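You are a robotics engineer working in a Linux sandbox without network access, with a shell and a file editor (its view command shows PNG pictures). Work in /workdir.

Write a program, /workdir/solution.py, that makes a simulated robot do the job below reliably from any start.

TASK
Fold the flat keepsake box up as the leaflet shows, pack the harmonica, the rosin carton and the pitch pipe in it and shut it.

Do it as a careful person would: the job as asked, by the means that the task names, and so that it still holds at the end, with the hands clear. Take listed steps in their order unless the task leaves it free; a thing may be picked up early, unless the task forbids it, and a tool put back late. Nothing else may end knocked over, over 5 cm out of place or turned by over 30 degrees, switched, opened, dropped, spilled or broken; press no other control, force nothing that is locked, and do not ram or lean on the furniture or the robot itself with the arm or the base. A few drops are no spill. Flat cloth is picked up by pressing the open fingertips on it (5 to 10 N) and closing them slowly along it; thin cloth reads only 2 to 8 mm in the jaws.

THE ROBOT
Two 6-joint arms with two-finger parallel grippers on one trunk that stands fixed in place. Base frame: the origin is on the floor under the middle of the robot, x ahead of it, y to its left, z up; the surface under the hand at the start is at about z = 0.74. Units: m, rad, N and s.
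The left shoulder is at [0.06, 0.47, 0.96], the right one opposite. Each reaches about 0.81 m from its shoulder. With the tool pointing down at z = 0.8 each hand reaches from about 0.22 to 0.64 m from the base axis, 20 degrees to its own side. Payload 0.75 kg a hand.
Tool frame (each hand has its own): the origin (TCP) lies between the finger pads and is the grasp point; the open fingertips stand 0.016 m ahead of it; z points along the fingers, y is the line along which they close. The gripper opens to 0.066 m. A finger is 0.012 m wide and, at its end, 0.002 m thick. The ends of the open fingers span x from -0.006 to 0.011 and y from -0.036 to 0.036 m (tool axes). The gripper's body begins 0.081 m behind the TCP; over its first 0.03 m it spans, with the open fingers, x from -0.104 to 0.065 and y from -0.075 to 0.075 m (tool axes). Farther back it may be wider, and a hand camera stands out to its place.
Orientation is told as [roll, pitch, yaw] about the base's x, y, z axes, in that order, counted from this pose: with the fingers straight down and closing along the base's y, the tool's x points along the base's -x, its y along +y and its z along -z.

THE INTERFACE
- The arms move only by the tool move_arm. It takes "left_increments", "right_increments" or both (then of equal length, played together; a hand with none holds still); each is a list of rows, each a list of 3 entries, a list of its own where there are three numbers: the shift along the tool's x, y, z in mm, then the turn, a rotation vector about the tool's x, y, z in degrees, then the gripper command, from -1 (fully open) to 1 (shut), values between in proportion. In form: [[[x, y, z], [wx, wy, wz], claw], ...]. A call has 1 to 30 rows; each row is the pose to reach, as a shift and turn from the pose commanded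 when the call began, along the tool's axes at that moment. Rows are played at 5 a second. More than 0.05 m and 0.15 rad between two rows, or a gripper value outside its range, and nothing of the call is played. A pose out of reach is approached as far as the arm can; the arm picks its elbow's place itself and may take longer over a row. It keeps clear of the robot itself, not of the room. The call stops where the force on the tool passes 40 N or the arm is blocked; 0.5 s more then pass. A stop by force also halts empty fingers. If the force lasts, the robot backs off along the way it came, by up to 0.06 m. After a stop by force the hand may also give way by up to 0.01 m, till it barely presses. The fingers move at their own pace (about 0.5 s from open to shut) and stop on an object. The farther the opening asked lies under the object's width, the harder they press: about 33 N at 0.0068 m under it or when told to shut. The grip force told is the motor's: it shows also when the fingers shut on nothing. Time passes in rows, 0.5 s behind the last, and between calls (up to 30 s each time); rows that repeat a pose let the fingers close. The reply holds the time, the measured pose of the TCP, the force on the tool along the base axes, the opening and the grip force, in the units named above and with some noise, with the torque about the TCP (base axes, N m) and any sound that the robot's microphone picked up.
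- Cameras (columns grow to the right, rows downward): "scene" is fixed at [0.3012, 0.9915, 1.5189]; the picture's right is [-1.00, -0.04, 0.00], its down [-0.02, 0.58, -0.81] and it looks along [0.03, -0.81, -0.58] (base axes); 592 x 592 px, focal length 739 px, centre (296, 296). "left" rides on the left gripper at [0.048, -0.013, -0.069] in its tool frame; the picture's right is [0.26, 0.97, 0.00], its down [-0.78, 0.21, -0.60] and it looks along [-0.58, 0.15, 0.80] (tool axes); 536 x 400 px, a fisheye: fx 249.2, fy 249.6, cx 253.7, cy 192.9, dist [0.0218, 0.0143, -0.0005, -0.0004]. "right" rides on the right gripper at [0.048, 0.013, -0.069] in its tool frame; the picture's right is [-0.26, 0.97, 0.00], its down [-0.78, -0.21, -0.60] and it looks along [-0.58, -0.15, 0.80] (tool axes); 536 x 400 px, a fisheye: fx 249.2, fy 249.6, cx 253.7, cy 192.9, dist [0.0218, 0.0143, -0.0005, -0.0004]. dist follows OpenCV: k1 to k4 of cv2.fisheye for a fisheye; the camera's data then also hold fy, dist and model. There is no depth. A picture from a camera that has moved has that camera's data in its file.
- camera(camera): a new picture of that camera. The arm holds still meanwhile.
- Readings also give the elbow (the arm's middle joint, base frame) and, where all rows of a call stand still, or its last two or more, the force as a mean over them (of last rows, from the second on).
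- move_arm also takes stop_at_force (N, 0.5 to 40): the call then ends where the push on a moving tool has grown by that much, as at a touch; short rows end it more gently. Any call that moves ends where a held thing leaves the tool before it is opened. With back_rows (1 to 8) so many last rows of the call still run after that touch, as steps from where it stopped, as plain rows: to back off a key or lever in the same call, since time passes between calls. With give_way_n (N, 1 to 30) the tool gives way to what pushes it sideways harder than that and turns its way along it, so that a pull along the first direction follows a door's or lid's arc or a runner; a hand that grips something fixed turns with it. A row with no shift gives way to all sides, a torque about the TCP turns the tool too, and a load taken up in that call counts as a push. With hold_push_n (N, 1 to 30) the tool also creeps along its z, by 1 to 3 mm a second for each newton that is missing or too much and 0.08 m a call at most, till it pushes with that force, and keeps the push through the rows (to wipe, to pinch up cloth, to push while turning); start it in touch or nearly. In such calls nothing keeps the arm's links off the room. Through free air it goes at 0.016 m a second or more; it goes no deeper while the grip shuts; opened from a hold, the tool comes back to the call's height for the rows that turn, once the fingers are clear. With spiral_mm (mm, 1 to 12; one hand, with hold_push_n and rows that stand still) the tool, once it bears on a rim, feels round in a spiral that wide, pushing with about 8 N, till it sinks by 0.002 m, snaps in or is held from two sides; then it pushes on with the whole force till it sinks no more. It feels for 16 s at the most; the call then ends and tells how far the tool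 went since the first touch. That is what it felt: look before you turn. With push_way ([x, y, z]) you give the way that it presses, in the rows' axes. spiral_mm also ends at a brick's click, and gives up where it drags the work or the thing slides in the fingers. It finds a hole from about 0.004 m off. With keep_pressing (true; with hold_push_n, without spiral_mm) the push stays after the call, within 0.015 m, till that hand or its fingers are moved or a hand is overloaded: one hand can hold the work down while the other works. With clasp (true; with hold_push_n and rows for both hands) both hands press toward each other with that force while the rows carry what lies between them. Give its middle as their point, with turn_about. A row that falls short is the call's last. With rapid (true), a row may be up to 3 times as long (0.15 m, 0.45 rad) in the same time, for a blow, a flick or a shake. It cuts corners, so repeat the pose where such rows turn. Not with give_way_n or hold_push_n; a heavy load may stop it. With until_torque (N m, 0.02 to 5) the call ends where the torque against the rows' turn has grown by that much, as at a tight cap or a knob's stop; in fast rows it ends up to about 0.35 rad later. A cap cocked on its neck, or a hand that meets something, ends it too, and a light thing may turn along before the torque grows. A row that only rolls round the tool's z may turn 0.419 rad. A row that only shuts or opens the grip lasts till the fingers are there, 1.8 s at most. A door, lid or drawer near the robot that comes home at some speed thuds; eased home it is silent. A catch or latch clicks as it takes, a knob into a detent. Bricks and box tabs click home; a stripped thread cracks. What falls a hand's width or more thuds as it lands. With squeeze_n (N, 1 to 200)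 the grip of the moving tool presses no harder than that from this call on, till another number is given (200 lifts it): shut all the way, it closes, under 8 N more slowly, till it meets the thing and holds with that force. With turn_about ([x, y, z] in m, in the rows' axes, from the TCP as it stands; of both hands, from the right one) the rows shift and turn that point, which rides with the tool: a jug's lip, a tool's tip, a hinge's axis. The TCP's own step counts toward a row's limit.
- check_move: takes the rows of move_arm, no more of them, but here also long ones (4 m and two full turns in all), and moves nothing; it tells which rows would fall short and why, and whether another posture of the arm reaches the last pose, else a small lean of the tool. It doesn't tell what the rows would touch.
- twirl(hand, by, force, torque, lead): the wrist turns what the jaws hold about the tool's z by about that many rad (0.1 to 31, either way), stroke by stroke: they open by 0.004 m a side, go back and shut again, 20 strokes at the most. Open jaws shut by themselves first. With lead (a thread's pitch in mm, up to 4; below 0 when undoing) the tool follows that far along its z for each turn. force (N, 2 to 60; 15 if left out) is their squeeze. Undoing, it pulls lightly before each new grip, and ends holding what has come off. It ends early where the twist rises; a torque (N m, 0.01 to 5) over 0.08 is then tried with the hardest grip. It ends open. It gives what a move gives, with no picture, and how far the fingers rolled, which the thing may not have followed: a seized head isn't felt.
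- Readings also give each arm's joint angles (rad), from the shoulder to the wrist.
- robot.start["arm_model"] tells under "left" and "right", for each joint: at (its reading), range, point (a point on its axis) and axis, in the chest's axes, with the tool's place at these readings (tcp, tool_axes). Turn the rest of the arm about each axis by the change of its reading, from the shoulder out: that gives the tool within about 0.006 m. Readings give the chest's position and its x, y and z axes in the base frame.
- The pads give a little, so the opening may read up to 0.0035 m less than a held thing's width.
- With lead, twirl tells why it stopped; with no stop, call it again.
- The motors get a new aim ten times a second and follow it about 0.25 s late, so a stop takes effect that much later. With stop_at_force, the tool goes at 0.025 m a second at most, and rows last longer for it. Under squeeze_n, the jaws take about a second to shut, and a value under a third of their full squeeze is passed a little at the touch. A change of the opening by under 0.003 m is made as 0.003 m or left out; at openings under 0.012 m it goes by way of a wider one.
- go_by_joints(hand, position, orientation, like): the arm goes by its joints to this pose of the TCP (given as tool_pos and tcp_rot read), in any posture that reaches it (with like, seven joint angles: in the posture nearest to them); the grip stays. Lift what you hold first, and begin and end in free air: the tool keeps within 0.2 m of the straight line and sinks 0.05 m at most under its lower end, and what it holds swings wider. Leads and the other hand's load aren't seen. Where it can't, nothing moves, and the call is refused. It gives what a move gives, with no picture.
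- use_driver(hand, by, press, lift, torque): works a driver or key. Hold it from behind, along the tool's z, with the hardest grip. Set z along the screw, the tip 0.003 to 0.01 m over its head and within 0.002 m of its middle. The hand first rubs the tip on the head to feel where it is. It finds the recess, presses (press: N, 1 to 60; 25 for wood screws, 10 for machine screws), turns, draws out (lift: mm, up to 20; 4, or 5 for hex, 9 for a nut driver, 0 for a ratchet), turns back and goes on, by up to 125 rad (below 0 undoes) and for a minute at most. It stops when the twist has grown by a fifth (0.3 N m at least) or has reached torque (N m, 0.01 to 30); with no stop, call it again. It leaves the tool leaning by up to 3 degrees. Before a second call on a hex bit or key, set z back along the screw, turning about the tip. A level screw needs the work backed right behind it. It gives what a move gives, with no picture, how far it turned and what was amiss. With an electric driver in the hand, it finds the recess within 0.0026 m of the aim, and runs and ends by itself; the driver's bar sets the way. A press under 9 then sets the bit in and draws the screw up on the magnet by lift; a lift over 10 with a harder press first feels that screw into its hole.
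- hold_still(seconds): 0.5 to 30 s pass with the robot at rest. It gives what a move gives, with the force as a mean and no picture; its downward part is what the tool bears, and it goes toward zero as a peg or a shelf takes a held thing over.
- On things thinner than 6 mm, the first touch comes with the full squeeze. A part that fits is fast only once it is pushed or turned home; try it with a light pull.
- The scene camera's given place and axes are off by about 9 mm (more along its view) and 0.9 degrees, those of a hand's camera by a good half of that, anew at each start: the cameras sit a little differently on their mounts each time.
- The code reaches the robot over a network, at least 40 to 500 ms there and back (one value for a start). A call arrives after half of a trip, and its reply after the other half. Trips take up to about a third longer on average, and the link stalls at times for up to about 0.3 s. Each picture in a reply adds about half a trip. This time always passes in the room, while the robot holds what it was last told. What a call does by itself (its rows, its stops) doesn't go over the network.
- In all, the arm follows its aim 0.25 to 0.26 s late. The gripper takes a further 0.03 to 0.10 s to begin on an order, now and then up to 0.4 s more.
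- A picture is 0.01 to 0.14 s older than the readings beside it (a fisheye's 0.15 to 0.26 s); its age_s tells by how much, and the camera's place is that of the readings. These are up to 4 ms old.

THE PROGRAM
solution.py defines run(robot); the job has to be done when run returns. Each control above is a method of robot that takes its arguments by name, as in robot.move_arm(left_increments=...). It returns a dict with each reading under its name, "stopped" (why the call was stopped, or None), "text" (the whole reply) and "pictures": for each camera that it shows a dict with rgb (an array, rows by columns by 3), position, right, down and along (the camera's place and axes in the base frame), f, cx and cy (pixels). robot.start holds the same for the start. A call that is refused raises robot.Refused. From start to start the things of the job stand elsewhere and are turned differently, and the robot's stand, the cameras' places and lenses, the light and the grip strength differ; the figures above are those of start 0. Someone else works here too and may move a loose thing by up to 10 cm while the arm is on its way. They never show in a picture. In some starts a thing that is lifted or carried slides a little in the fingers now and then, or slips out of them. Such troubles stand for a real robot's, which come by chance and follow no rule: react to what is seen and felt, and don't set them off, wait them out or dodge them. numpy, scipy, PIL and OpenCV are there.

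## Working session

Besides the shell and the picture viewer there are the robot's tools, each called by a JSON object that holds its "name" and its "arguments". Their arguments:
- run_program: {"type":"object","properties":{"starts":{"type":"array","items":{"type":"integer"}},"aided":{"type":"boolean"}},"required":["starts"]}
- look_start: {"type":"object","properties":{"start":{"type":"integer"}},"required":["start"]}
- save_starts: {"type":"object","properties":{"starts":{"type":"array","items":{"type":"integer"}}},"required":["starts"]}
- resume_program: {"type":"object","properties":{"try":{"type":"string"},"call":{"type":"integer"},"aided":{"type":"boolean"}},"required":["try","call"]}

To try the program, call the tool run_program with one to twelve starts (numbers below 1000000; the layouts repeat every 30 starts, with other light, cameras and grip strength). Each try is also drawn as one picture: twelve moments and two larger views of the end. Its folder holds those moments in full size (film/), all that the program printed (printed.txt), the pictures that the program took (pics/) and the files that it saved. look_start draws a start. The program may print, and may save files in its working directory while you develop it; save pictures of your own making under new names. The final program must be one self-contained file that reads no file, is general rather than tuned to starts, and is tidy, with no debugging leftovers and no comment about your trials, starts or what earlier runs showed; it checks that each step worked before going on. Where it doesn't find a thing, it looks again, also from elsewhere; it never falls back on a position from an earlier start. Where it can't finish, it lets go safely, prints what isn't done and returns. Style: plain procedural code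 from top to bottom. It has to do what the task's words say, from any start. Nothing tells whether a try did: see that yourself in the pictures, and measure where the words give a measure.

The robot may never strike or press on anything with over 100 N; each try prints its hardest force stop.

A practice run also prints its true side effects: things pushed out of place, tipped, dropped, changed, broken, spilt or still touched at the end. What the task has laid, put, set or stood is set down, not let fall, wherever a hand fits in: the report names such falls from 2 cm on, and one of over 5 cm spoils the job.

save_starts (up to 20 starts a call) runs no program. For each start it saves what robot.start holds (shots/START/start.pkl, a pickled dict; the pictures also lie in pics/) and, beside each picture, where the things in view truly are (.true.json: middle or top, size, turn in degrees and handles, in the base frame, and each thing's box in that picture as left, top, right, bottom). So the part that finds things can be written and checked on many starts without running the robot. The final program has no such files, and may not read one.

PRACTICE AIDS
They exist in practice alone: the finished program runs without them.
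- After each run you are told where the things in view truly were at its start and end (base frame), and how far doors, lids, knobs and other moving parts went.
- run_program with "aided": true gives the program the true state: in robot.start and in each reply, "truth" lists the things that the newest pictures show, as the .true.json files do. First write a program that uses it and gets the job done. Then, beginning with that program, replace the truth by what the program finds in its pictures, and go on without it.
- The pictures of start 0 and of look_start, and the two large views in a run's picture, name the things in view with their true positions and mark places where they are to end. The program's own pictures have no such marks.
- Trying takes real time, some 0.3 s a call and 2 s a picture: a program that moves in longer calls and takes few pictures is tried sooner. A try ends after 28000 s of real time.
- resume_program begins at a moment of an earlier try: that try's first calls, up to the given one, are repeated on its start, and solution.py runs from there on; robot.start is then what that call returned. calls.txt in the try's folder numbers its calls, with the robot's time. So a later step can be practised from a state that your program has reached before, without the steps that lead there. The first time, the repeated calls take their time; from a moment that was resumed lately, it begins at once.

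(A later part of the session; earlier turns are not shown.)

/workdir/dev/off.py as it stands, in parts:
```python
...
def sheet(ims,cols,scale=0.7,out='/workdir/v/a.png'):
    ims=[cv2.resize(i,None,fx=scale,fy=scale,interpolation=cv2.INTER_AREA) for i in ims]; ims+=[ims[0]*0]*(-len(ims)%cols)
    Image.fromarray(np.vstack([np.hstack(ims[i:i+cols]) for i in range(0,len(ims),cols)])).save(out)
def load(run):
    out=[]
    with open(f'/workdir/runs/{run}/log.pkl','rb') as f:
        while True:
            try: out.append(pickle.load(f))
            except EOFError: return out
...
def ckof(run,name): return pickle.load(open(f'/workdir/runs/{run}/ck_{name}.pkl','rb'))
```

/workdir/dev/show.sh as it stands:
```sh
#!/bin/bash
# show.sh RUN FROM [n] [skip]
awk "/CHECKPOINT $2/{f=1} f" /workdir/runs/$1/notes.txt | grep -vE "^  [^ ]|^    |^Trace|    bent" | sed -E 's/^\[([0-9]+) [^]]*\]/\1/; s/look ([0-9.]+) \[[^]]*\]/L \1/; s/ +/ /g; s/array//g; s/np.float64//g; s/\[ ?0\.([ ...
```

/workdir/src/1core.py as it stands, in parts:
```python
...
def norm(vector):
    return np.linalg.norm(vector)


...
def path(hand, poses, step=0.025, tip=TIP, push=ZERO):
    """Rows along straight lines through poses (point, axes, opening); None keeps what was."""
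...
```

View /workdir/runs/075_start37/film.png

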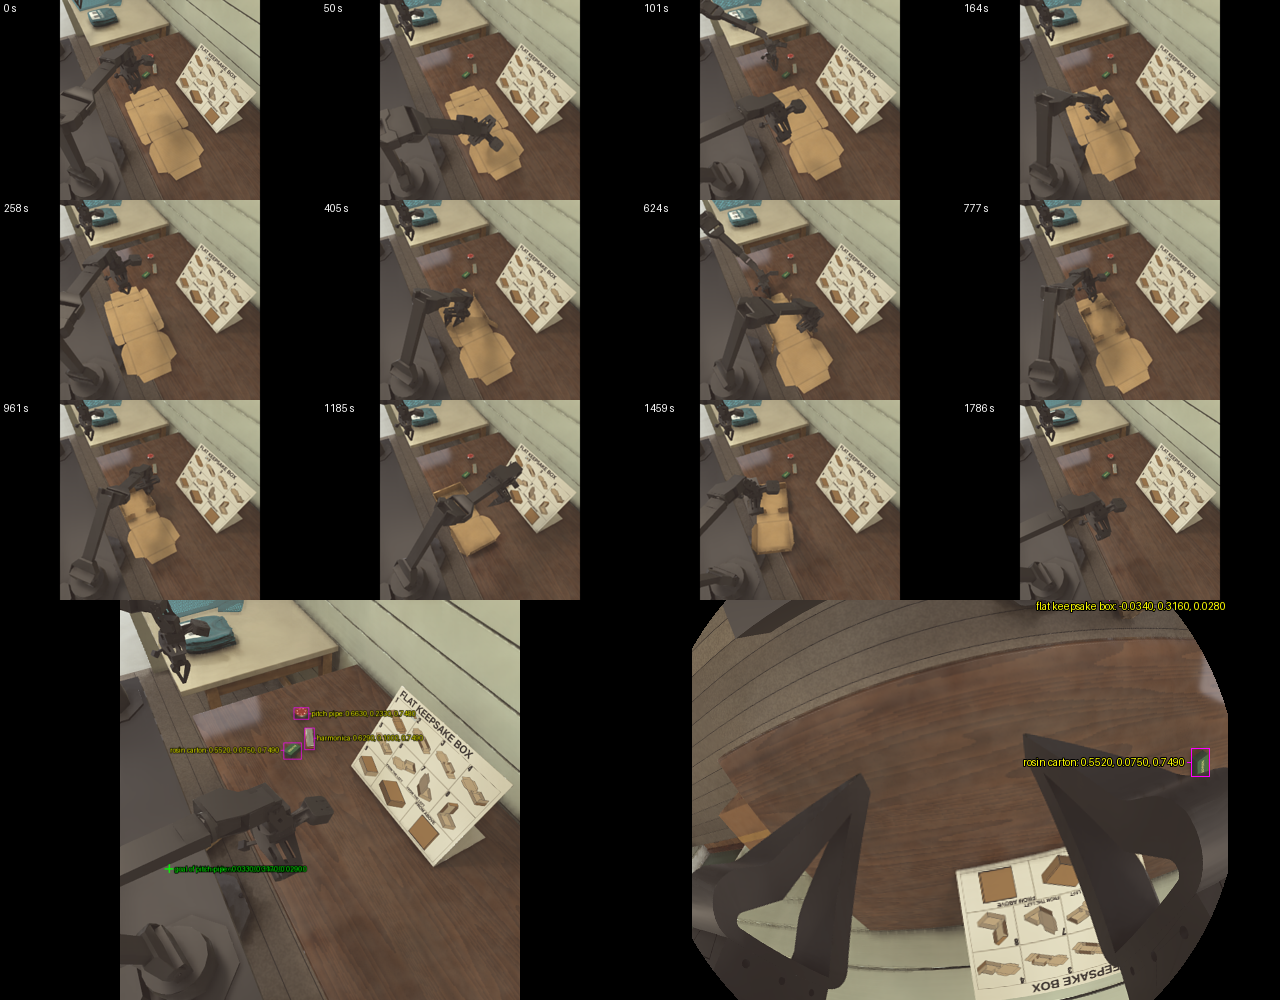

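```bash
cd /workdir; W=140 dev/show.sh 075_start30 ears 42 | grep -v guesses | cut -c1-150; echo ======; W=130 dev/show.sh 075_start52 ears 48 | grep -v guesses
```

```text
556 CHECKPOINT ears
 ODD 575 ['stopped in row 3 (right hand): the held thing left the tool; the commanded pose is now the measured one'] [[2.2, -1.3, 1.7], [-4.
576 stroke inner wall rest 0 behind 11 lean 40 w 47 reached 0/150 SLIP true 12.3 foot -8.6 [0, 0, 12] [379 -261 1.] | -2:w66 f0 a0, -2:w61 f
585 L 0.9 [-1.3 -4.9 -0.4] innerW=12~2.3/12
605 stroke inner wall rest 12 behind 11 lean 47 w 43 reached 0/150 true 64.1 foot -7.5 [0, 0, 64] [379 -272 3.] | -2:w66 f1 a12, -2:w58 f1 a
614 L 0.8 [-1.8 -5.6 -0.0] innerW=31~1.6/32
625 L 0.8 [-2.4 -3.4 -0.7] 
638 roll [10. 52.] [6, 7, 53] [329 -153 1.] [4.3 -0.3 0.1] w 0.0
639 roll [31. 58.] [25, 10, 60] [329 -153 1.] [2.3 0.7 -1.8] w 13.1
640 roll [52. 58.] [26, 11, 67] [329 -153 1.] [-3.1 -0.9 2.1] w 28.8
641 roll [74. 58.] [34, 12, 92] [329 -153 1.] [-2.6 1.1 -1.6] w 39.6
642 roll [90. 64.] [52, 12, 108] [329 -153 1.] [-2.2 -5.1 9.4] w 45.7
643 roll [90. 88.] [59, 11, 110] [329 -154 1.] [-2.0 -10.8 25.1] w 49.0
 ODD 644 ['stopped in row 2 (left hand): the force on the tool passed its limit at 40 N (the readings are from after the stop); the commande
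644 roll [90. 112.] [60, 10, 110] [329 -154 1.] [0. 0. 0.] w 51.3
645 roll [90. 136.] [57, 9, 111] [0.3 -0.1 1.] [-2.5 -16.2 33.2] w 35.1
 ODD 646 ['stopped in row 2 (left hand): the force on the tool passed its limit at 40 N (the readings are from after the stop); the commande
646 roll [90. 160.] [58, 9, 111] [0.3 -0.1 1.] [0. 0. 0.] w 28.3
647 roll [90 180] [53, 9, 113] [0.3 -0.1 1.] [-1.0 -17.0 34.6] w 9.7
649 pinch w 0.0 [29, 0, 65] [0.3 -0.1 1.] [-21. 78.7 68.8] [6. -21.7 -4.4]
662 L 0.7 [1.3 -3.5 -0.9] frontW=33~2.5/29 innerW=58~3.4/65
674 roll [43. 82.] [39, 4, 85] [329 -157 1.] [-2.4 -1.4 0.8] w 39.2
675 roll [59. 89.] [56, 5, 89] [0.3 -0.1 1.] [-1.5 -1.3 7.6] w 41.9
676 roll [70. 89.] [77, 6, 89] [0.3 -0.1 1.] [-1.6 -8.1 17.3] w 40.3
677 roll [81. 89.] [91, 14, 88] [0.3 -0.1 1.] [-2.0 -13.0 24.1] w 43.0
 ODD 678 ['stopped in row 2 (left hand): the force on the tool passed its limit at 40 N (the readings are from after the stop); the commande
678 roll [90. 95.] [89, 10, 102] [0.3 -0.1 1.] [0. 0. 0.] w 48.4
 ODD 679 ['stopped in row 4 (left hand): the force on the tool passed its limit at 42 N (the readings are from after the stop); the commande
679 roll [90. 119.] [91, 22, 88] [335 -162 2.] [0. 0. 0.] w 50.0
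 ODD 680 ['stopped in row 4 (left hand): the force on the tool passed its limit at 40 N (the readings are from after the stop); the commande
680 roll [90. 143.] [90, 39, 77] [343 -159 6.] [0. 0. 0.] w 36.5
 ODD 681 ['stopped in row 6 (left hand): the force on the tool passed its limit at 40 N (the readings are from after the stop); the commande
681 roll [90. 167.] [89, 64, 64] [347 -161 8.] [0. 0. 0.] w 25.6
 ODD 682 ['stopped in row 5 (left hand): the force on the tool passed its limit at 41 N (the readings are from after the stop); the commande
682 roll [90 180] [82, 57, 73] [0.3 -0.1 9.] [0. 0. 0.] w 14.0
684 pinch w 0.0 [57, 46, 70] [351 -171 9.] [-22.1 61.9 60.9] [1. -4.8 -1.3]
697 L 0.8 [1.2 -3.6 -1.1] frontW=49~1.7/48 top=31~1.9/40 innerW=74~2.7/66
708 L 0.8 [-0.2 -2.7 -0.4] top=31~2.0/40 innerW=74~2.0/66
720 roll [59. 125.] [60, 47, 74] [328 -151 0.] [-2.2 2.5 1.6] w 35.8
721 roll [72. 132.] [74, 39, 77] [328 -151 0.] [-1.0 -1.4 6.6] w 37.4
======
622 CHECKPOINT ears
642 stroke inner wall rest 0 behind 11 lean 47 w 46 reached 0/150 true 46.0 foot -5.3 [0, 2, 46] [376 -254 3.] | -3:w66 f0 a0, -3:
651 L 0.8 [3.0 -3.9 -0.9] innerW=16~2.3/19
662 L 0.8 [2.8 -2.5 -0.8] 
673 L 0.8 [3.4 -2.5 -0.6] 
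684 L 0.8 [3.4 -2.5 -0.7] 
695 L 0.8 [4.0 -2.5 -0.8] 
706 L 0.8 [3.2 -2.2 0.0] 
717 L 0.8 [3.1 -2.5 0.0] 
RuntimeError: the box could not be moved into place

733 L 0.8 [5.1 -2.2 0.2] frontW=-1~1.7/0 innerW=14~4.8/19
744 L 0.8 [3.5 -2.2 -0.0] innerW=14~1.9/19
755 L 0.8 [3.9 -1.9 -0.2] innerW=14~1.9/19
766 L 0.8 [3.4 -2.4 -0.1] innerW=14~1.9/19
777 L 0.8 [3.9 -2.1 -0.3] innerW=15~1.9/19
788 L 0.8 [3.3 -2.5 -0.2] innerW=15~1.9/19
800 roll [10. 38.] [1, 10, 40] [325 -172 0.] [2.3 0.3 0.1] w 0.0
801 roll [31. 45.] [23, 14, 47] [325 -172 0.] [2.1 0.4 -0.1] w 3.6
802 roll [52. 45.] [50, 12, 43] [324 -172 0.] [-3.8 -3.0 2.1] w 19.2
803 roll [74. 45.] [72, 10, 40] [324 -172 0.] [-2.9 -2.6 1.7] w 30.8
804 roll [90. 51.] [91, 10, 40] [324 -172 0.] [-3.2 -3.5 3.5] w 40.8
805 roll [90. 75.] [98, 9, 38] [324 -172 0.] [-2.7 -8.3 15.1] w 48.4
806 roll [90. 99.] [96, 15, 58] [324 -173 0.] [-2.8 -6.4 10.9] w 53.2
 ODD 807 ['stopped in row 4 (left hand): the force on the tool passed its limit at 46 N (the readings are from after the stop); th
807 roll [90. 123.] [96, 14, 61] [325 -175 0.] [0. 0. 0.] w 53.2
808 roll [90. 147.] [96, 11, 70] [326 -178 0.] [-0.0 -13.6 33.5] w 31.4
809 roll [90. 171.] [96, 15, 68] [326 -178 0.] [-0.0 -17.7 39.9] w 19.8
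810 roll [90 180] [95, 17, 67] [326 -178 0.] [0.3 -18.0 40.7] w 17.0
812 pinch w 0.0 [90, 8, 41] [326 -183 1.] [-28.6 78.4 71.4] [6.7 -23.7 -3.6]
825 L 0.6 [8.1 -3.3 -0.4] frontW=49~1.5/53 top=31~1.8/6 innerW=91~7.9/37 farS=84~1.5/76 nearS=88~1.9/77
833 L 0.6 [1.7 -5.7 0.2] innerW=48~3.1/37 nearS=83~1.1/77 frontW=49~2.2/53
844 L 0.8 [-0.0 -3.7 0.3] innerW=47~1.7/37 farS=81~1.2/87 nearS=82~1.2/77
855 L 0.8 [1.9 -3.3 0.0] innerW=47~1.7/37 farS=82~1.2/87
866 L 0.8 [1.9 -2.2 -0.1] innerW=47~1.7/37
877 L 0.8 [2.2 -2.4 -0.6] innerW=47~1.7/37
888 L 0.8 [3.2 -2.3 -0.6] innerW=47~1.7/37
899 L 0.8 [3.5 -1.9 -0.7] innerW=47~1.7/37
RuntimeError: the box could not be moved into place

915 L 0.7 [4.1 -4.3 -0.5] innerW=45~2.9/37 frontW=48~2.1/51
926 L 0.8 [3.3 -2.6 -0.5] innerW=46~1.7/37
937 L 0.8 [4.1 -2.7 -0.7] innerW=45~1.7/37
948 L 0.8 [3.3 -3.0 -0.7] innerW=45~1.7/37
```

```bash
cd /workdir; python3 - <<'EOF'
import sys; sys.path.insert(0,'dev')
from off import *
for run,lo,hi in (('075_start52',640,790),('075_start52',1020,1345),('075_start51',850,960)):
  print(run); last=None
  for e in load(run):
    if lo<=e['n']<=hi:
        b=e['truth']['flat keepsake box']; t=np.r_[np.array(b['centre'][:2])*1000,b['yaw']%360-180]
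        if last is not None and np.allclose(t,last) and e['n']-ln<5: continue
        last=t; ln=e['n']
        print(e['n'],e['tag'],np.round(t,1),'bel',np.round(e['box']['pose']*[1000,1000,1],1),'bias',np.round(e['arm']['bias']*1000), [round(e['truth'][k]['now']) for k in ('far side','near side')], round(e['box']['folds']['far side']))
EOF
```

```text
075_start52
648 front [ 376. -254.    3.] bel [ 374.3 -250.8   -0.6] bias [ -4.  18. -18.  14.  13. -13.] [86, 88] 84
662 front [ 326. -175.    1.] bel [ 325. -158.    0.] bias [ -4.  23. -13.   6.  14.  -3.] [87, 88] 84
673 front [ 324. -175.    1.] bel [ 325. -158.    0.] bias [-0. 19. -9.  5. 11. -3.] [87, 88] 85
684 front [ 325. -173.    1.] bel [ 325. -158.    0.] bias [ -3.  23. -13.   5.  15.  -0.] [87, 88] 86
695 front [ 324. -173.    1.] bel [ 325. -158.    0.] bias [ -5.  24. -13.   7.  17.  -4.] [87, 88] 86
706 front [ 326. -173.    0.] bel [ 325. -158.    0.] bias [ -5.  21. -11.  10.  14.  -2.] [87, 88] 85
717 front [ 325. -173.    0.] bel [ 325. -158.    0.] bias [-1. 21. -9.  4. 10. -3.] [87, 88] 85
729 front [ 325. -173.    0.] bel [ 328.2 -175.6    0. ] bias [ -1.  25. -19.   3.  19.   3.] [87, 88] 85
744 front [ 324. -172.    0.] bel [ 325. -158.    0.] bias [ -3.  25. -17.   5.  16.  -4.] [87, 88] 87
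755 front [ 325. -173.    0.] bel [ 325. -158.    0.] bias [ -2.  18. -10.   4.  12.  -3.] [87, 88] 86
766 front [ 324. -172.    0.] bel [ 325. -158.    0.] bias [ -3.  19. -13.   5.  18.  -5.] [87, 88] 86
777 front [ 325. -172.    0.] bel [ 325. -158.    0.] bias [ -3.  22. -16.   4.  21.  -3.] [87, 88] 86
788 front [ 325. -172.    0.] bel [ 325. -158.    0.] bias [-4. 18. -6.  7. 13. -6.] [87, 88] 85
075_start52
1025 flap [384. -98.   1.] bel [ 385. -100.    0.] bias [  7.  66.  42.  25.  -5. -24.] [90, 89] 90
1047 flap [389. -97.   2.] bel [ 388.7 -100.6   -0.2] bias [ 34.  48. -11. -95.  15.  58.] [90, 89] 90
1066 flap [ 389. -102.    2.] bel [ 394.7 -101.8    1.1] bias [ 37.  44.  -8. -88.  12.  52.] [90, 89] 90
1093 flap [392. -97.   4.] bel [ 394.2 -107.     1.2] bias [ 33.  46. -16. -96.  19.  59.] [90, 89] 90
1119 flap [394. -98.   5.] bel [ 397.4 -101.9    3.5] bias [ 32.  42.   2. -85.  11.  45.] [90, 89] 90
1151 flap [412. -73.   3.] bel [ 398.4 -102.9    4.3] bias [ 33.  55. -15. -93.  17.  47.] [90, 89] 90
1165 flap [381. -83.   0.] bel [ 385. -100.    0.] bias [  9.  62.  48.  26.  -6. -27.] [90, 89] 90
1193 flap [405. -56.  -1.] bel [386.7 -84.8  -0.4] bias [ 33.  47.  -4. -92.  14.  55.] [90, 89] 90
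1207 flap [382. -73.   0.] bel [ 385. -100.    0.] bias [  8.  65.  40.  25.   0. -24.] [90, 89] 90
1218 flap [381. -69.   0.] bel [ 385. -100.    0.] bias [ 11.  65.  40.  24.  -1. -21.] [90, 89] 90
1229 flap [381. -73.   1.] bel [ 385. -100.    0.] bias [ 10.  63.  46.  25.  -2. -19.] [90, 89] 90
1240 flap [382. -71.   0.] bel [ 385. -100.    0.] bias [  9.  62.  48.  27.  -4. -23.] [90, 89] 90
1251 flap [380. -72.   0.] bel [ 385. -100.    0.] bias [ 10.  63.  41.  24.  -3. -21.] [90, 89] 90
1279 flap [387. -72.   1.] bel [386.1 -75.2  -0.5] bias [ 32.  51.  -4. -86.  12.  44.] [90, 89] 90
1293 flap [382. -79.   0.] bel [ 385. -100.    0.] bias [ 11.  61.  46.  22.  -2. -20.] [90, 89] 90
1316 flap [387. -75.   2.] bel [387.2 -82.   -0.5] bias [ 36.  47.  -9. -94.  15.  61.] [90, 89] 90
1330 flap [381. -77.   0.] bel [ 385. -100.    0.] bias [  8.  62.  47.  25.  -4. -23.] [90, 89] 90
1341 flap [381. -76.   0.] bel [ 385. -100.    0.] bias [  8.  60.  48.  27.  -4. -23.] [90, 89] 90
075_start51
850 nwing [ 378. -106.    0.] bel [ 384.4 -111.8   -0.6] bias [-4. 17. -3.  3.  8. -7.] [89, 89] 90
864 fwing [389. -79. -20.] bel [ 385. -100.  -20.] bias [-4.  6. -1. 12.  5. -9.] [89, 89] 90
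875 fwing [386. -79. -20.] bel [ 385. -100.  -20.] bias [-1. 10. -8.  9.  8. -3.] [89, 89] 90
886 fwing [390. -80. -20.] bel [ 385. -100.  -20.] bias [-1.  8. -7.  9.  8.  0.] [89, 89] 90
897 fwing [386. -80. -20.] bel [ 385. -100.  -20.] bias [-4.  6. -4. 12.  5. -5.] [89, 89] 90
908 fwing [388. -80. -20.] bel [ 385. -100.  -20.] bias [-2.  8. -3. 10.  2. -4.] [89, 89] 90
919 fwing [387. -80. -20.] bel [ 385. -100.  -20.] bias [ 0.  7.  0. 10.  0. -3.] [89, 89] 90
931 fwing [387. -80. -20.] bel [392.5 -83.7 -20.7] bias [ -8.   7.  -3.  12.   7. -14.] [89, 89] 90
945 fwing [379. -95. -20.] bel [ 385. -100.  -20.] bias [-5. 12. -8. 11.  9. -7.] [89, 89] 90
```

```bash
cd /workdir; for s in 30 35 39 41 43 45 51 52 54 57; do echo -n "$s: "; awk '/CHECKPOINT pack/{f=1} f' runs/075_start$s/notes.txt | grep -E "both|push 121" | head -8 | python3 -c "
import sys,re
for l in sys.stdin:
    m=re.search(r'lid=(-?\d+).*far wing=(\d+) near wing=(\d+) \[([^\]]*)\]',l); p=[float(x) for x in m.group(4).split()]
    print('%s/%s(%d,%d,%d)'%(m.group(2),m.group(3),p[0]*1000,p[1]*1000,p[2]),end=' ')
print()"; done; for s in 30 35 39 41 43 45 51 52 54 57; do awk '/CHECKPOINT stand/{f=1} /CHECKPOINT pack/{f=0} f' runs/075_start$s/notes.txt | grep " look " | tail -1 | sed -E 's/.*look [0-9.]+ //' | cut -c1-130; done
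```

```text
30: 64/61(367,-34,17) 63/61(367,-34,17) 95/87(368,-29,17) 111/93(373,-27,17) 119/101(374,-30,16) 114/102(374,-30,16) 112/102(377,-31,15) 111/98(383,-36,11) 
35: 68/64(366,-44,16) 68/64(365,-43,16) 102/92(367,-39,17) 116/94(371,-38,17) 118/99(374,-39,16) 114/99(375,-40,16) 112/99(376,-40,15) 111/95(383,-44,12) 
39: 63/66(360,-44,18) 63/65(360,-43,17) 93/92(357,-39,18) 100/104(359,-39,18) 116/112(359,-39,18) 116/112(362,-40,18) 114/113(366,-39,18) 113/113(368,-40,17) 
41: 61/58(370,-37,17) 62/58(369,-36,16) 98/81(372,-31,16) 114/83(377,-30,17) 117/94(380,-32,16) 113/94(382,-33,15) 111/94(382,-33,15) 110/88(388,-36,12) 
43: 67/62(369,-34,18) 67/62(369,-34,17) 98/84(369,-28,18) 109/92(371,-28,18) 118/103(374,-29,17) 113/103(375,-30,17) 111/104(378,-29,16) 110/103(380,-30,15) 
45: 66/61(358,-36,18) 66/61(357,-35,18) 99/82(360,-30,18) 117/85(365,-27,18) 117/97(367,-30,16) 113/99(367,-30,16) 111/99(370,-30,15) 110/98(373,-31,13) 
51: 63/65(363,-40,17) 63/65(363,-40,17) 88/95(364,-37,17) 98/104(364,-37,17) 119/111(366,-38,17) 115/112(369,-39,16) 112/112(370,-39,16) 111/112(372,-40,15) 
52: 60/59(363,-44,17) 61/59(363,-43,17) 98/84(367,-37,16) 119/88(373,-35,17) 116/95(374,-37,16) 113/95(374,-37,15) 111/94(377,-39,14) 111/87(385,-45,9) 
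54: 62/66(362,-43,16) 62/66(362,-42,16) 94/96(362,-40,16) 103/102(364,-39,16) 122/110(365,-40,16) 117/111(367,-41,16) 115/111(371,-39,15) 113/111(371,-39,15) 
57: 65/56(369,-37,16) 65/57(364,-35,11) 117/71(379,-25,7) 120/72(381,-25,7) 118/74(386,-27,5) 98/73(388,-29,4) 68/73(391,-21,4) 67/73(390,-4,7) 
[ 0.366 -0.036 16.272] [-0.96  -1.907 -0.728] backW=33~2.9/35 flap=84~1.8/89 farWg=62~1.5/64 nearWg=59~3.5/61 lid=12~4.0/9
[ 0.365 -0.04  16.38 ] [-0.887  4.203 -0.62 ] backW=27~3.1/35 lid=9~4.8/-3 flap=86~1.9/89 farWg=65~1.5/68 nearWg=64~3.1/64
[ 0.364 -0.045 16.975] [ 3.375  0.3   -1.025] backW=18~3.5/36 lid=18~4.8/0 flap=104~2.4/90 farWg=58~2.0/63 nearWg=56~3.7/66
[ 0.365 -0.035 16.692] [-5.125  2.101 -0.308] backW=33~3.5/35 lid=12~5.4/9 flap=83~2.6/85 farWg=61~1.6/61 nearWg=59~3.7/58
[ 0.364 -0.034 17.462] [-4.882  0.106 -0.538] backW=28~3.2/35 lid=18~4.1/9 flap=72~2.2/80 farWg=63~1.5/67 nearWg=60~3.3/62
[ 0.361 -0.035 17.407] [ 3.426  2.261 -0.593] backW=27~3.1/34 flap=83~1.7/86 farWg=63~1.5/66 nearWg=61~3.0/61 lid=7~4.5/-4
[ 0.368 -0.043 16.716] [ 5.283 -3.068 -0.284] backW=29~3.1/36 flap=73~2.6/82 farWg=61~1.6/63 nearWg=58~3.7/65 lid=19~4.4/9
[ 0.37  -0.044 16.733] [ 6.514 -0.076 -0.267] backW=32~3.3/36 lid=14~4.5/9 flap=83~2.1/88 farWg=60~1.7/60 nearWg=59~3.6/59
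[ 0.366 -0.038 16.181] [3.61  5.171 0.181] backW=26~3.3/36 lid=16~4.7/9 flap=104~1.7/84 farWg=59~1.6/62 nearWg=54~3.3/66
[ 0.364 -0.033 16.452] [-4.524  4.01   0.452] backW=34~3.1/35 lid=12~4.3/8 flap=80~2.1/85 farWg=64~1.5/65 nearWg=58~3.6/56
```

```bash
cd /workdir; awk '/CHECKPOINT near/{f=1} /CHECKPOINT ears/{f=0} f' runs/075_start45/notes.txt | cut -c1-200 | head -16; for s in 30 35 37 39 41 43 51 52 54 57; do echo -n "$s: "; grep -E "bent" runs/075_start$s/notes.txt | sed -E 's/.*bent ([0-9.]+)\.[0-9]+ /\1/; s/ +/ /g; s/(\.[0-9])[0-9]+/\1/g' | tr '\n' ' '; echo; done; python3 - <<'EOF'
import sys; sys.path.insert(0,'dev')
from off import *
L=[e for e in load('075_start45') if 495<=e['n']<=575]
ims=[]
for e in L:
    im=cv2.imdecode(e['picture']['rgb'],1)[::-1,::-1].copy(); cv2.putText(im,str(e['n']),(5,20),0,0.7,(0,255,0),2); ims.append(im)
    print(e['n'],{k:round(v['now']) for k,v in e['truth'].items() if abs(v.get('now',0))>2})
sheet(ims[:4],2,0.9)
EOF
```

```text
[489 848s 1342s] CHECKPOINT near
[500 867s 1369s] look 0.77 [ 0.38  -0.257 -0.275] [ 4.537  2.99  -0.275] 
   ODD 515 ['stopped in row 21 (right hand): the arm was blocked; the commanded pose is now the measured one'] [[1.8, -1.8, 1.2], [-7.3, 0.9, 0.8]]
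[515 900s 1417s]    bent 37.300 [ -9.642 -65.879   0.889]
[517 908s 1438s] ear far back ear w 2.0 79.040 [  5.063 -10.571  -1.451]
   ODD 522 ['stopped in row 4 (right hand): the force on the tool passed its limit at 47 N (the readings are from after the stop); the commanded pose is now the measured one'] [[-2.6, 2.6, -0.4], [-1.
[530 938s 1493s]    bent 149.700 [ 1.031 -1.206 -1.008]
[531 942s 1503s] ear near back ear w 2.0 79.040 [ 0.055  1.69  -0.97 ]
[538 960s 1539s] crimp near back ear w 6.6 172.000 [ 0.131 -2.42  -0.652]
[547 984s 1591s]    bent 149.200 [2.753 0.297 2.258]
[548 988s 1600s] ear near front ear w 2.0 79.040 [ 2.559 -1.201  1.596]
[556 1010s 1646s]    bent 113.900 [ 0.095 -1.165 -0.056]
[557 1015s 1656s] ear far front ear w 2.0 79.040 [-2.183 -0.389  0.299]
[565 1030s 1678s] look 0.10 [ 0.504 -0.339 22.304] [ 43.587 -43.283 -13.696] 
[568 1034s 1682s] look 0.79 [ 0.462 -0.296 36.771] [2.305 0.184 0.771] 
[571 1037s 1687s] look 0.85 [ 0.463 -0.294 36.676] [2.826 1.7   0.676] 
30: 151[-1.1 1.6 0.2] 150[0.9 2.2 2.7] 152[-0.2 1.6 -0.2] 147[-1.5 4. -0.2] 
35: 151[0.1 1.5 1.4] 151[2.0 1.2 2.3] 152[ 2.5 -0.4 0.8] 149[-0.9 1.6 1.3] 
37: 152[0.5 1.0 0.5] 151[ 1.5 1.1 -0.2] 152[1.3 0.4 1.5] 148[-0.3 1.8 -0.6] 
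39: 150[-0.0 -1.0 -0.8] 150[ 1.7 1.1 -0.4] [686 1208s 1904s] bent -32.3 [1.3 0.1 0.9] 149[-0.6 0.4 0.0] 
41: 151[0.2 0.2 1.7 ] 151[1.0 1.3 2.8] 151[1.6 1.1 1.2 ] 148[-1.7 1.6 -1.0] 
43: 151[-0.7 -0.5 0.7] 151[1.1 0.7 0.6] 152[ 4.1 -2.1 1.6] 149[-0.0 2.8 0.4] 
51: 151[ 1.1 -3.2 0.9] 151[ 1.1 -1.5 -1.2] 152[ 4.4 -5.6 0.7] 149[ 1.0 -0.1 -1.0] 
52: 151[-0.1 3.5 0.7] 150[1.5 4.3 3.6] 151[-1.3 3.9 -0.8] 148[-2.6 3.4 0.3] 
54: 149[-1.1 0.7 -0.9] 151[1.2 0.5 3.3] 152[ 2.2 -0.4 0.0] 151[0.6 3.8 4.1] 
57: 151[-0.6 0. 0.0] 150[3.4 2.5 0.4 ] 152[ 4.8 -1.4 1.2] 150[-0.4 3.2 2.5] 
500 {'near side': 91, 'near back ear': -38, 'back wall': 4, 'near front ear': -38, 'lid': -4, 'far side': 88, 'far back ear': -31, 'far front ear': -34}
565 {'near side': 91, 'near back ear': 101, 'back wall': 2, 'near front ear': 78, 'lid': -5, 'far side': 89, 'far back ear': 74, 'far front ear': 51}
568 {'near side': 91, 'near back ear': 101, 'back wall': 2, 'near front ear': 78, 'lid': -5, 'far side': 89, 'far back ear': 74, 'far front ear': 51}
571 {'near side': 91, 'near back ear': 101, 'back wall': 2, 'near front ear': 78, 'lid': -5, 'far side': 89, 'far back ear': 74, 'far front ear': 51}
574 {'near side': 91, 'near back ear': 101, 'back wall': 2, 'near front ear': 78, 'lid': -5, 'far side': 89, 'far back ear': 74, 'far front ear': 51}
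```

```bash
cd /workdir; python3 - <<'EOF'
import sys; sys.path.insert(0,'dev')
from off import *
for run in ('075_start57','075_start37'):
  last=None
  for e in load(run):
    p=np.array(e['reply']['left_tool_pos'])
    if e['hand']=='right' and e['tag'] in ('far','near','flap','nwing','fwing') and (last is None or norm(p-last)>0.0008):
        print(run,e['n'],e['tag'],p*1000); last=p
  for name in ('room','far','near','ears','front','flap','fwing'):
    a=ckof(run,name)[0]; print(name,'L bias',np.round(a['left']['bias']*1000),'R bias',np.round(a['right']['bias']*1000))
EOF
grep -E "ODD" runs/075_start37/notes.txt | cut -c1-100
```

```text
075_start57 139 far [312.1 296.9 992.6]
075_start57 157 far [311.2 297.9 993. ]
075_start57 180 far [311.4 298.1 993.9]
075_start57 666 flap [310.7 299.6 995. ]
075_start57 721 flap [310.8 300.  995.7]
room L bias [ 2.  4. -7. -5.  5.  8.] R bias [-1. -3. -8.  0. 11.  6.]
far L bias [ 2.  3. -7. -4.  6.  6.] R bias [-1. 13. -0.  0. -0. -2.]
near L bias [ 2.  3. -7. -4.  6.  6.] R bias [ -3.  26. -20.   6.  17.  -5.]
ears L bias [-4. -2. -4. -8.  7.  6.] R bias [ -6.  25. -23.   5.  24.  -6.]
front L bias [ 2.  0. -5. -2.  7.  8.] R bias [ -8.   7.  -1.  20.   4. -18.]
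flap L bias [ 2.  0. -5. -2.  7.  8.] R bias [ -3.  18. -10.   0.  10.  -1.]
fwing L bias [ 2.  0. -5. -2.  7.  8.] R bias [ 1. 11. -3. -3.  8. -1.]
075_start37 113 far [306.3 306.7 994.2]
075_start37 133 far [306.2 307.1 995. ]
075_start37 193 far [306.5 307.6 995.6]
075_start37 563 flap [304.1 302.2 998.7]
075_start37 615 flap [304.  302.4 999.6]
room L bias [ 14.  -4.   6. -10.  -8.  15.] R bias [ 0.  3. -8. -1. 10.  5.]
far L bias [ 14.  -4.   6. -10.  -8.  15.] R bias [  8.  17. -10. -11.   8.   7.]
near L bias [ 14.  -4.   6. -10.  -8.  15.] R bias [ -1.  24. -17.   2.  15.   1.]
ears L bias [ 13.   7.  -3. -14.  -7.  12.] R bias [ -1.  19. -12.   1.  10.   1.]
front L bias [10. 16. -6. -7.  8.  9.] R bias [ -4.  48.   8.  35.   8. -26.]
flap L bias [10. 16. -6. -7.  8.  9.] R bias [ 7. 15. -9. -9.  8.  6.]
fwing L bias [10. 16. -6. -7.  8.  9.] R bias [-3. 18. -9. -1.  5. -1.]
   ODD 184 ['stopped in row 3 (right hand): the held thing left the tool; the commanded pose is now 
   ODD 218 ['stopped in row 3 (right hand): the held thing left the tool; the commanded pose is now 
   ODD 322 ['stopped in row 3 (right hand): the force on the tool passed its limit at 40 N (the read
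   ODD 350 ['stopped in row 3 (right hand): the held thing left the tool; the commanded pose is now 
   ODD 352 ['stopped in row 1 (right hand): the held thing left the tool; the commanded pose is now 
   ODD 353 ['stopped in row 2 (right hand): the held thing left the tool; the commanded pose is now 
   ODD 509 ['stopped in row 2 (left hand): the held thing left the tool; the commanded pose is now t
   ODD 510 ['stopped in row 1 (left hand): the held thing left the tool; the commanded pose is now t
   ODD 525 ['heard: click, click'] [[-2.7, 13.3, -2.5], [-0.8, -0.2, 29.2]]
   ODD 609 ['stopped in row 3 (right hand): the held thing left the tool; the commanded pose is now 
   ODD 610 ['stopped in row 1 (right hand): the force on the tool passed its limit at 40 N (the read
   ODD 812 ['stopped in row 2 (right hand): the force on the tool passed its limit at 46 N (the read
   ODD 909 ["left hand out of reach, approached as far as the arm can: row 19 (row 19: the arm would
   ODD 911 ['heard: thud'] [[7.8, -5.5, -0.2], [4.6, 0.9, 0.8]]
```

```bash
cd /workdir; grep -h -E "ODD.*left hand\)" runs/075_start*/notes.txt | sed -E "s/.*ODD ([0-9]+) .*row ([0-9]+) \(left hand\): (.{14}).*'\] /\1 r\2 \3 /" | head -40; python3 - <<'EOF'
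import sys; sys.path.insert(0,'/workdir/dev')
from off import *
for run in ('075_start57','075_start37','075_start45'):
  for e in load(run):
    if e['tag'] in ('flap',) : print(run, e['reply']['left_ft_force']); break
EOF
```

```text
644 r2 the force on t [[0.4, 1.3, 1.4], [-1.2, -0.9, 4.9]]
646 r2 the force on t [[2.7, -9.3, 3.0], [-1.5, -0.8, 1.3]]
678 r2 the force on t [[5.5, -7.3, -2.0], [-0.3, 0.0, 3.6]]
679 r4 the force on t [[4.7, -8.6, 0.4], [-0.7, -0.3, 0.8]]
680 r4 the force on t [[4.3, -9.5, 0.0], [-1.3, -0.3, 0.8]]
681 r6 the force on t [[3.4, -11.7, 1.5], [-2.4, -0.7, 0.7]]
682 r5 the force on t [[0.6, -3.0, 0.2], [-2.6, -0.4, 0.7]]
509 r2 the held thing [[-2.8, 8.7, -0.3], [0.8, 0.8, 1.4]]
510 r1 the held thing [[-1.2, 3.8, -0.2], [-1.5, -1.0, 0.1]]
813 r4 the held thing [[0.0, 3.8, 0.2], [0.8, -0.6, 3.0]]
814 r1 the held thing [[-2.1, 7.5, 1.1], [1.7, 0.9, 0.9]]
622 r4 the force on t [[1.8, -6.1, 0.6], [15.5, 12.6, 2.3]]
673 r3 the force on t [[5.0, -10.8, 1.5], [2.1, 1.1, 2.9]]
674 r5 the force on t [[4.7, -12.5, 0.4], [0.9, -0.2, 0.6]]
675 r4 the force on t [[-2.5, 5.8, 1.9], [1.0, -0.9, -0.4]]
738 r1 the held thing [[-4.3, 13.3, 1.2], [2.1, 1.4, 0.6]]
807 r4 the force on t [[1.5, -1.8, -0.4], [-3.8, -4.0, 10.0]]
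967 r4 the held thing [[-0.3, 1.5, 1.6], [-3.2, -2.3, 0.2]]
968 r1 the held thing [[-0.3, 0.5, 0.7], [0.3, -0.3, 0.6]]
1852 r1 the force on t [[1.3, -3.0, -0.2], [-4.5, -4.5, 1.8]]
075_start57 [1.8, -1.5, 0.2]
075_start37 [1.9, -1.7, -0.3]
075_start45 [2.3, -0.3, -0.3]
```

```bash
cd /workdir; for s in 30 35 37 39 41 43 45 51 52 54 57; do echo -n "$s: "; grep -E " roll | pinch |click" runs/075_start$s/notes.txt | python3 -c "
import sys,re
for l in sys.stdin:
    if 'ODD' in l: print('CLICK',end=' '); continue
    if 'pinch' in l: print('P'+l.split('w ')[1].split()[0],end=' | '); continue
    g=re.findall(r'\[([^\]]*)\]',l); e=[float(x) for x in g[-1].split()]; print('%.0f'%e[2],end=' ')
print()"; done; for s in 30 35 39 41 43 45 51 52 54 57; do echo -n "$s: "; awk '/CHECKPOINT pack/{f=1} f' runs/075_start$s/notes.txt | grep -E "both" | head -7 | python3 -c "
import sys,re
for l in sys.stdin:
    g=re.findall(r'\[([^\]]*)\]',l); e=[float(x) for x in g[-1].split()]; print('(%.0f,%.0f,%.0f)'%tuple(e),end=' ')
print()"; done
```

```text
30: 0 -2 2 -2 9 25 0 33 0 35 P0.0 | 1 8 17 24 0 0 0 0 0 P0.0 | 2 7 9 11 16 24 28 P31.1 | P8.6 | CLICK 
35: 2 -1 2 1 3 4 1 -6 -2 -2 -4 P8.1 | CLICK 
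37: 2 1 1 2 3 2 1 1 6 8 0 P8.3 | CLICK 
39: -1 -1 3 1 2 3 -2 -6 0 -3 -7 P8.0 | CLICK 
41: 2 -1 1 1 3 4 -0 -6 1 2 -7 P8.2 | CLICK 
43: 2 -0 2 -1 3 1 -2 -9 -2 -3 -7 P8.3 | CLICK 
45: 1 -0 1 2 5 6 13 21 0 0 0 P0.0 | 4 -0 1 -2 1 -5 -2 3 1 0 P8.1 | CLICK 
51: 1 2 3 3 5 4 -1 -1 4 5 2 P7.9 | CLICK 
52: 0 -0 2 2 4 15 11 0 34 40 41 P0.0 | 2 2 2 2 6 0 0 13 15 12 P8.0 | CLICK 
54: 2 0 2 1 1 3 2 -4 3 4 1 P8.3 | CLICK 
57: 1 0 1 -1 2 1 4 -7 -1 -1 -11 P8.2 | CLICK 
30: (-2,0,-1) (1,2,2) (-1,1,2) (3,-2,0) (4,-3,0) (5,-4,3) (1,-3,1) 
35: (-1,1,-2) (3,1,3) (-1,0,1) (4,-4,1) (6,-5,2) (6,-4,3) (2,-2,3) 
39: (-2,1,-2) (1,1,3) (-2,1,2) (2,-1,0) (5,-2,2) (10,-3,5) (10,-3,7) 
41: (-1,2,-1) (0,2,2) (-3,1,1) (3,-3,2) (6,-4,3) (6,-4,5) (1,-2,2) 
43: (-3,0,-2) (1,1,2) (-3,1,-0) (5,-3,2) (6,-4,3) (9,-5,7) (7,-2,5) 
45: (-1,-0,-2) (1,1,1) (-3,2,1) (4,-1,2) (5,-2,4) (6,-1,7) (3,1,6) 
51: (-3,0,-2) (3,2,1) (-4,3,-1) (1,-2,0) (6,-3,2) (6,-4,3) (8,-4,4) 
52: (-3,1,-1) (1,3,3) (-1,1,3) (3,-2,2) (4,-3,3) (2,-3,3) (-4,-0,0) 
54: (-2,1,-1) (1,1,2) (-3,0,1) (1,-0,-0) (4,-2,1) (8,-2,5) (6,-4,3) 
57: (-2,1,-2) (5,1,3) (-2,2,0) (5,-3,1) (7,-4,4) (15,-6,16) (17,-3,31) 
```

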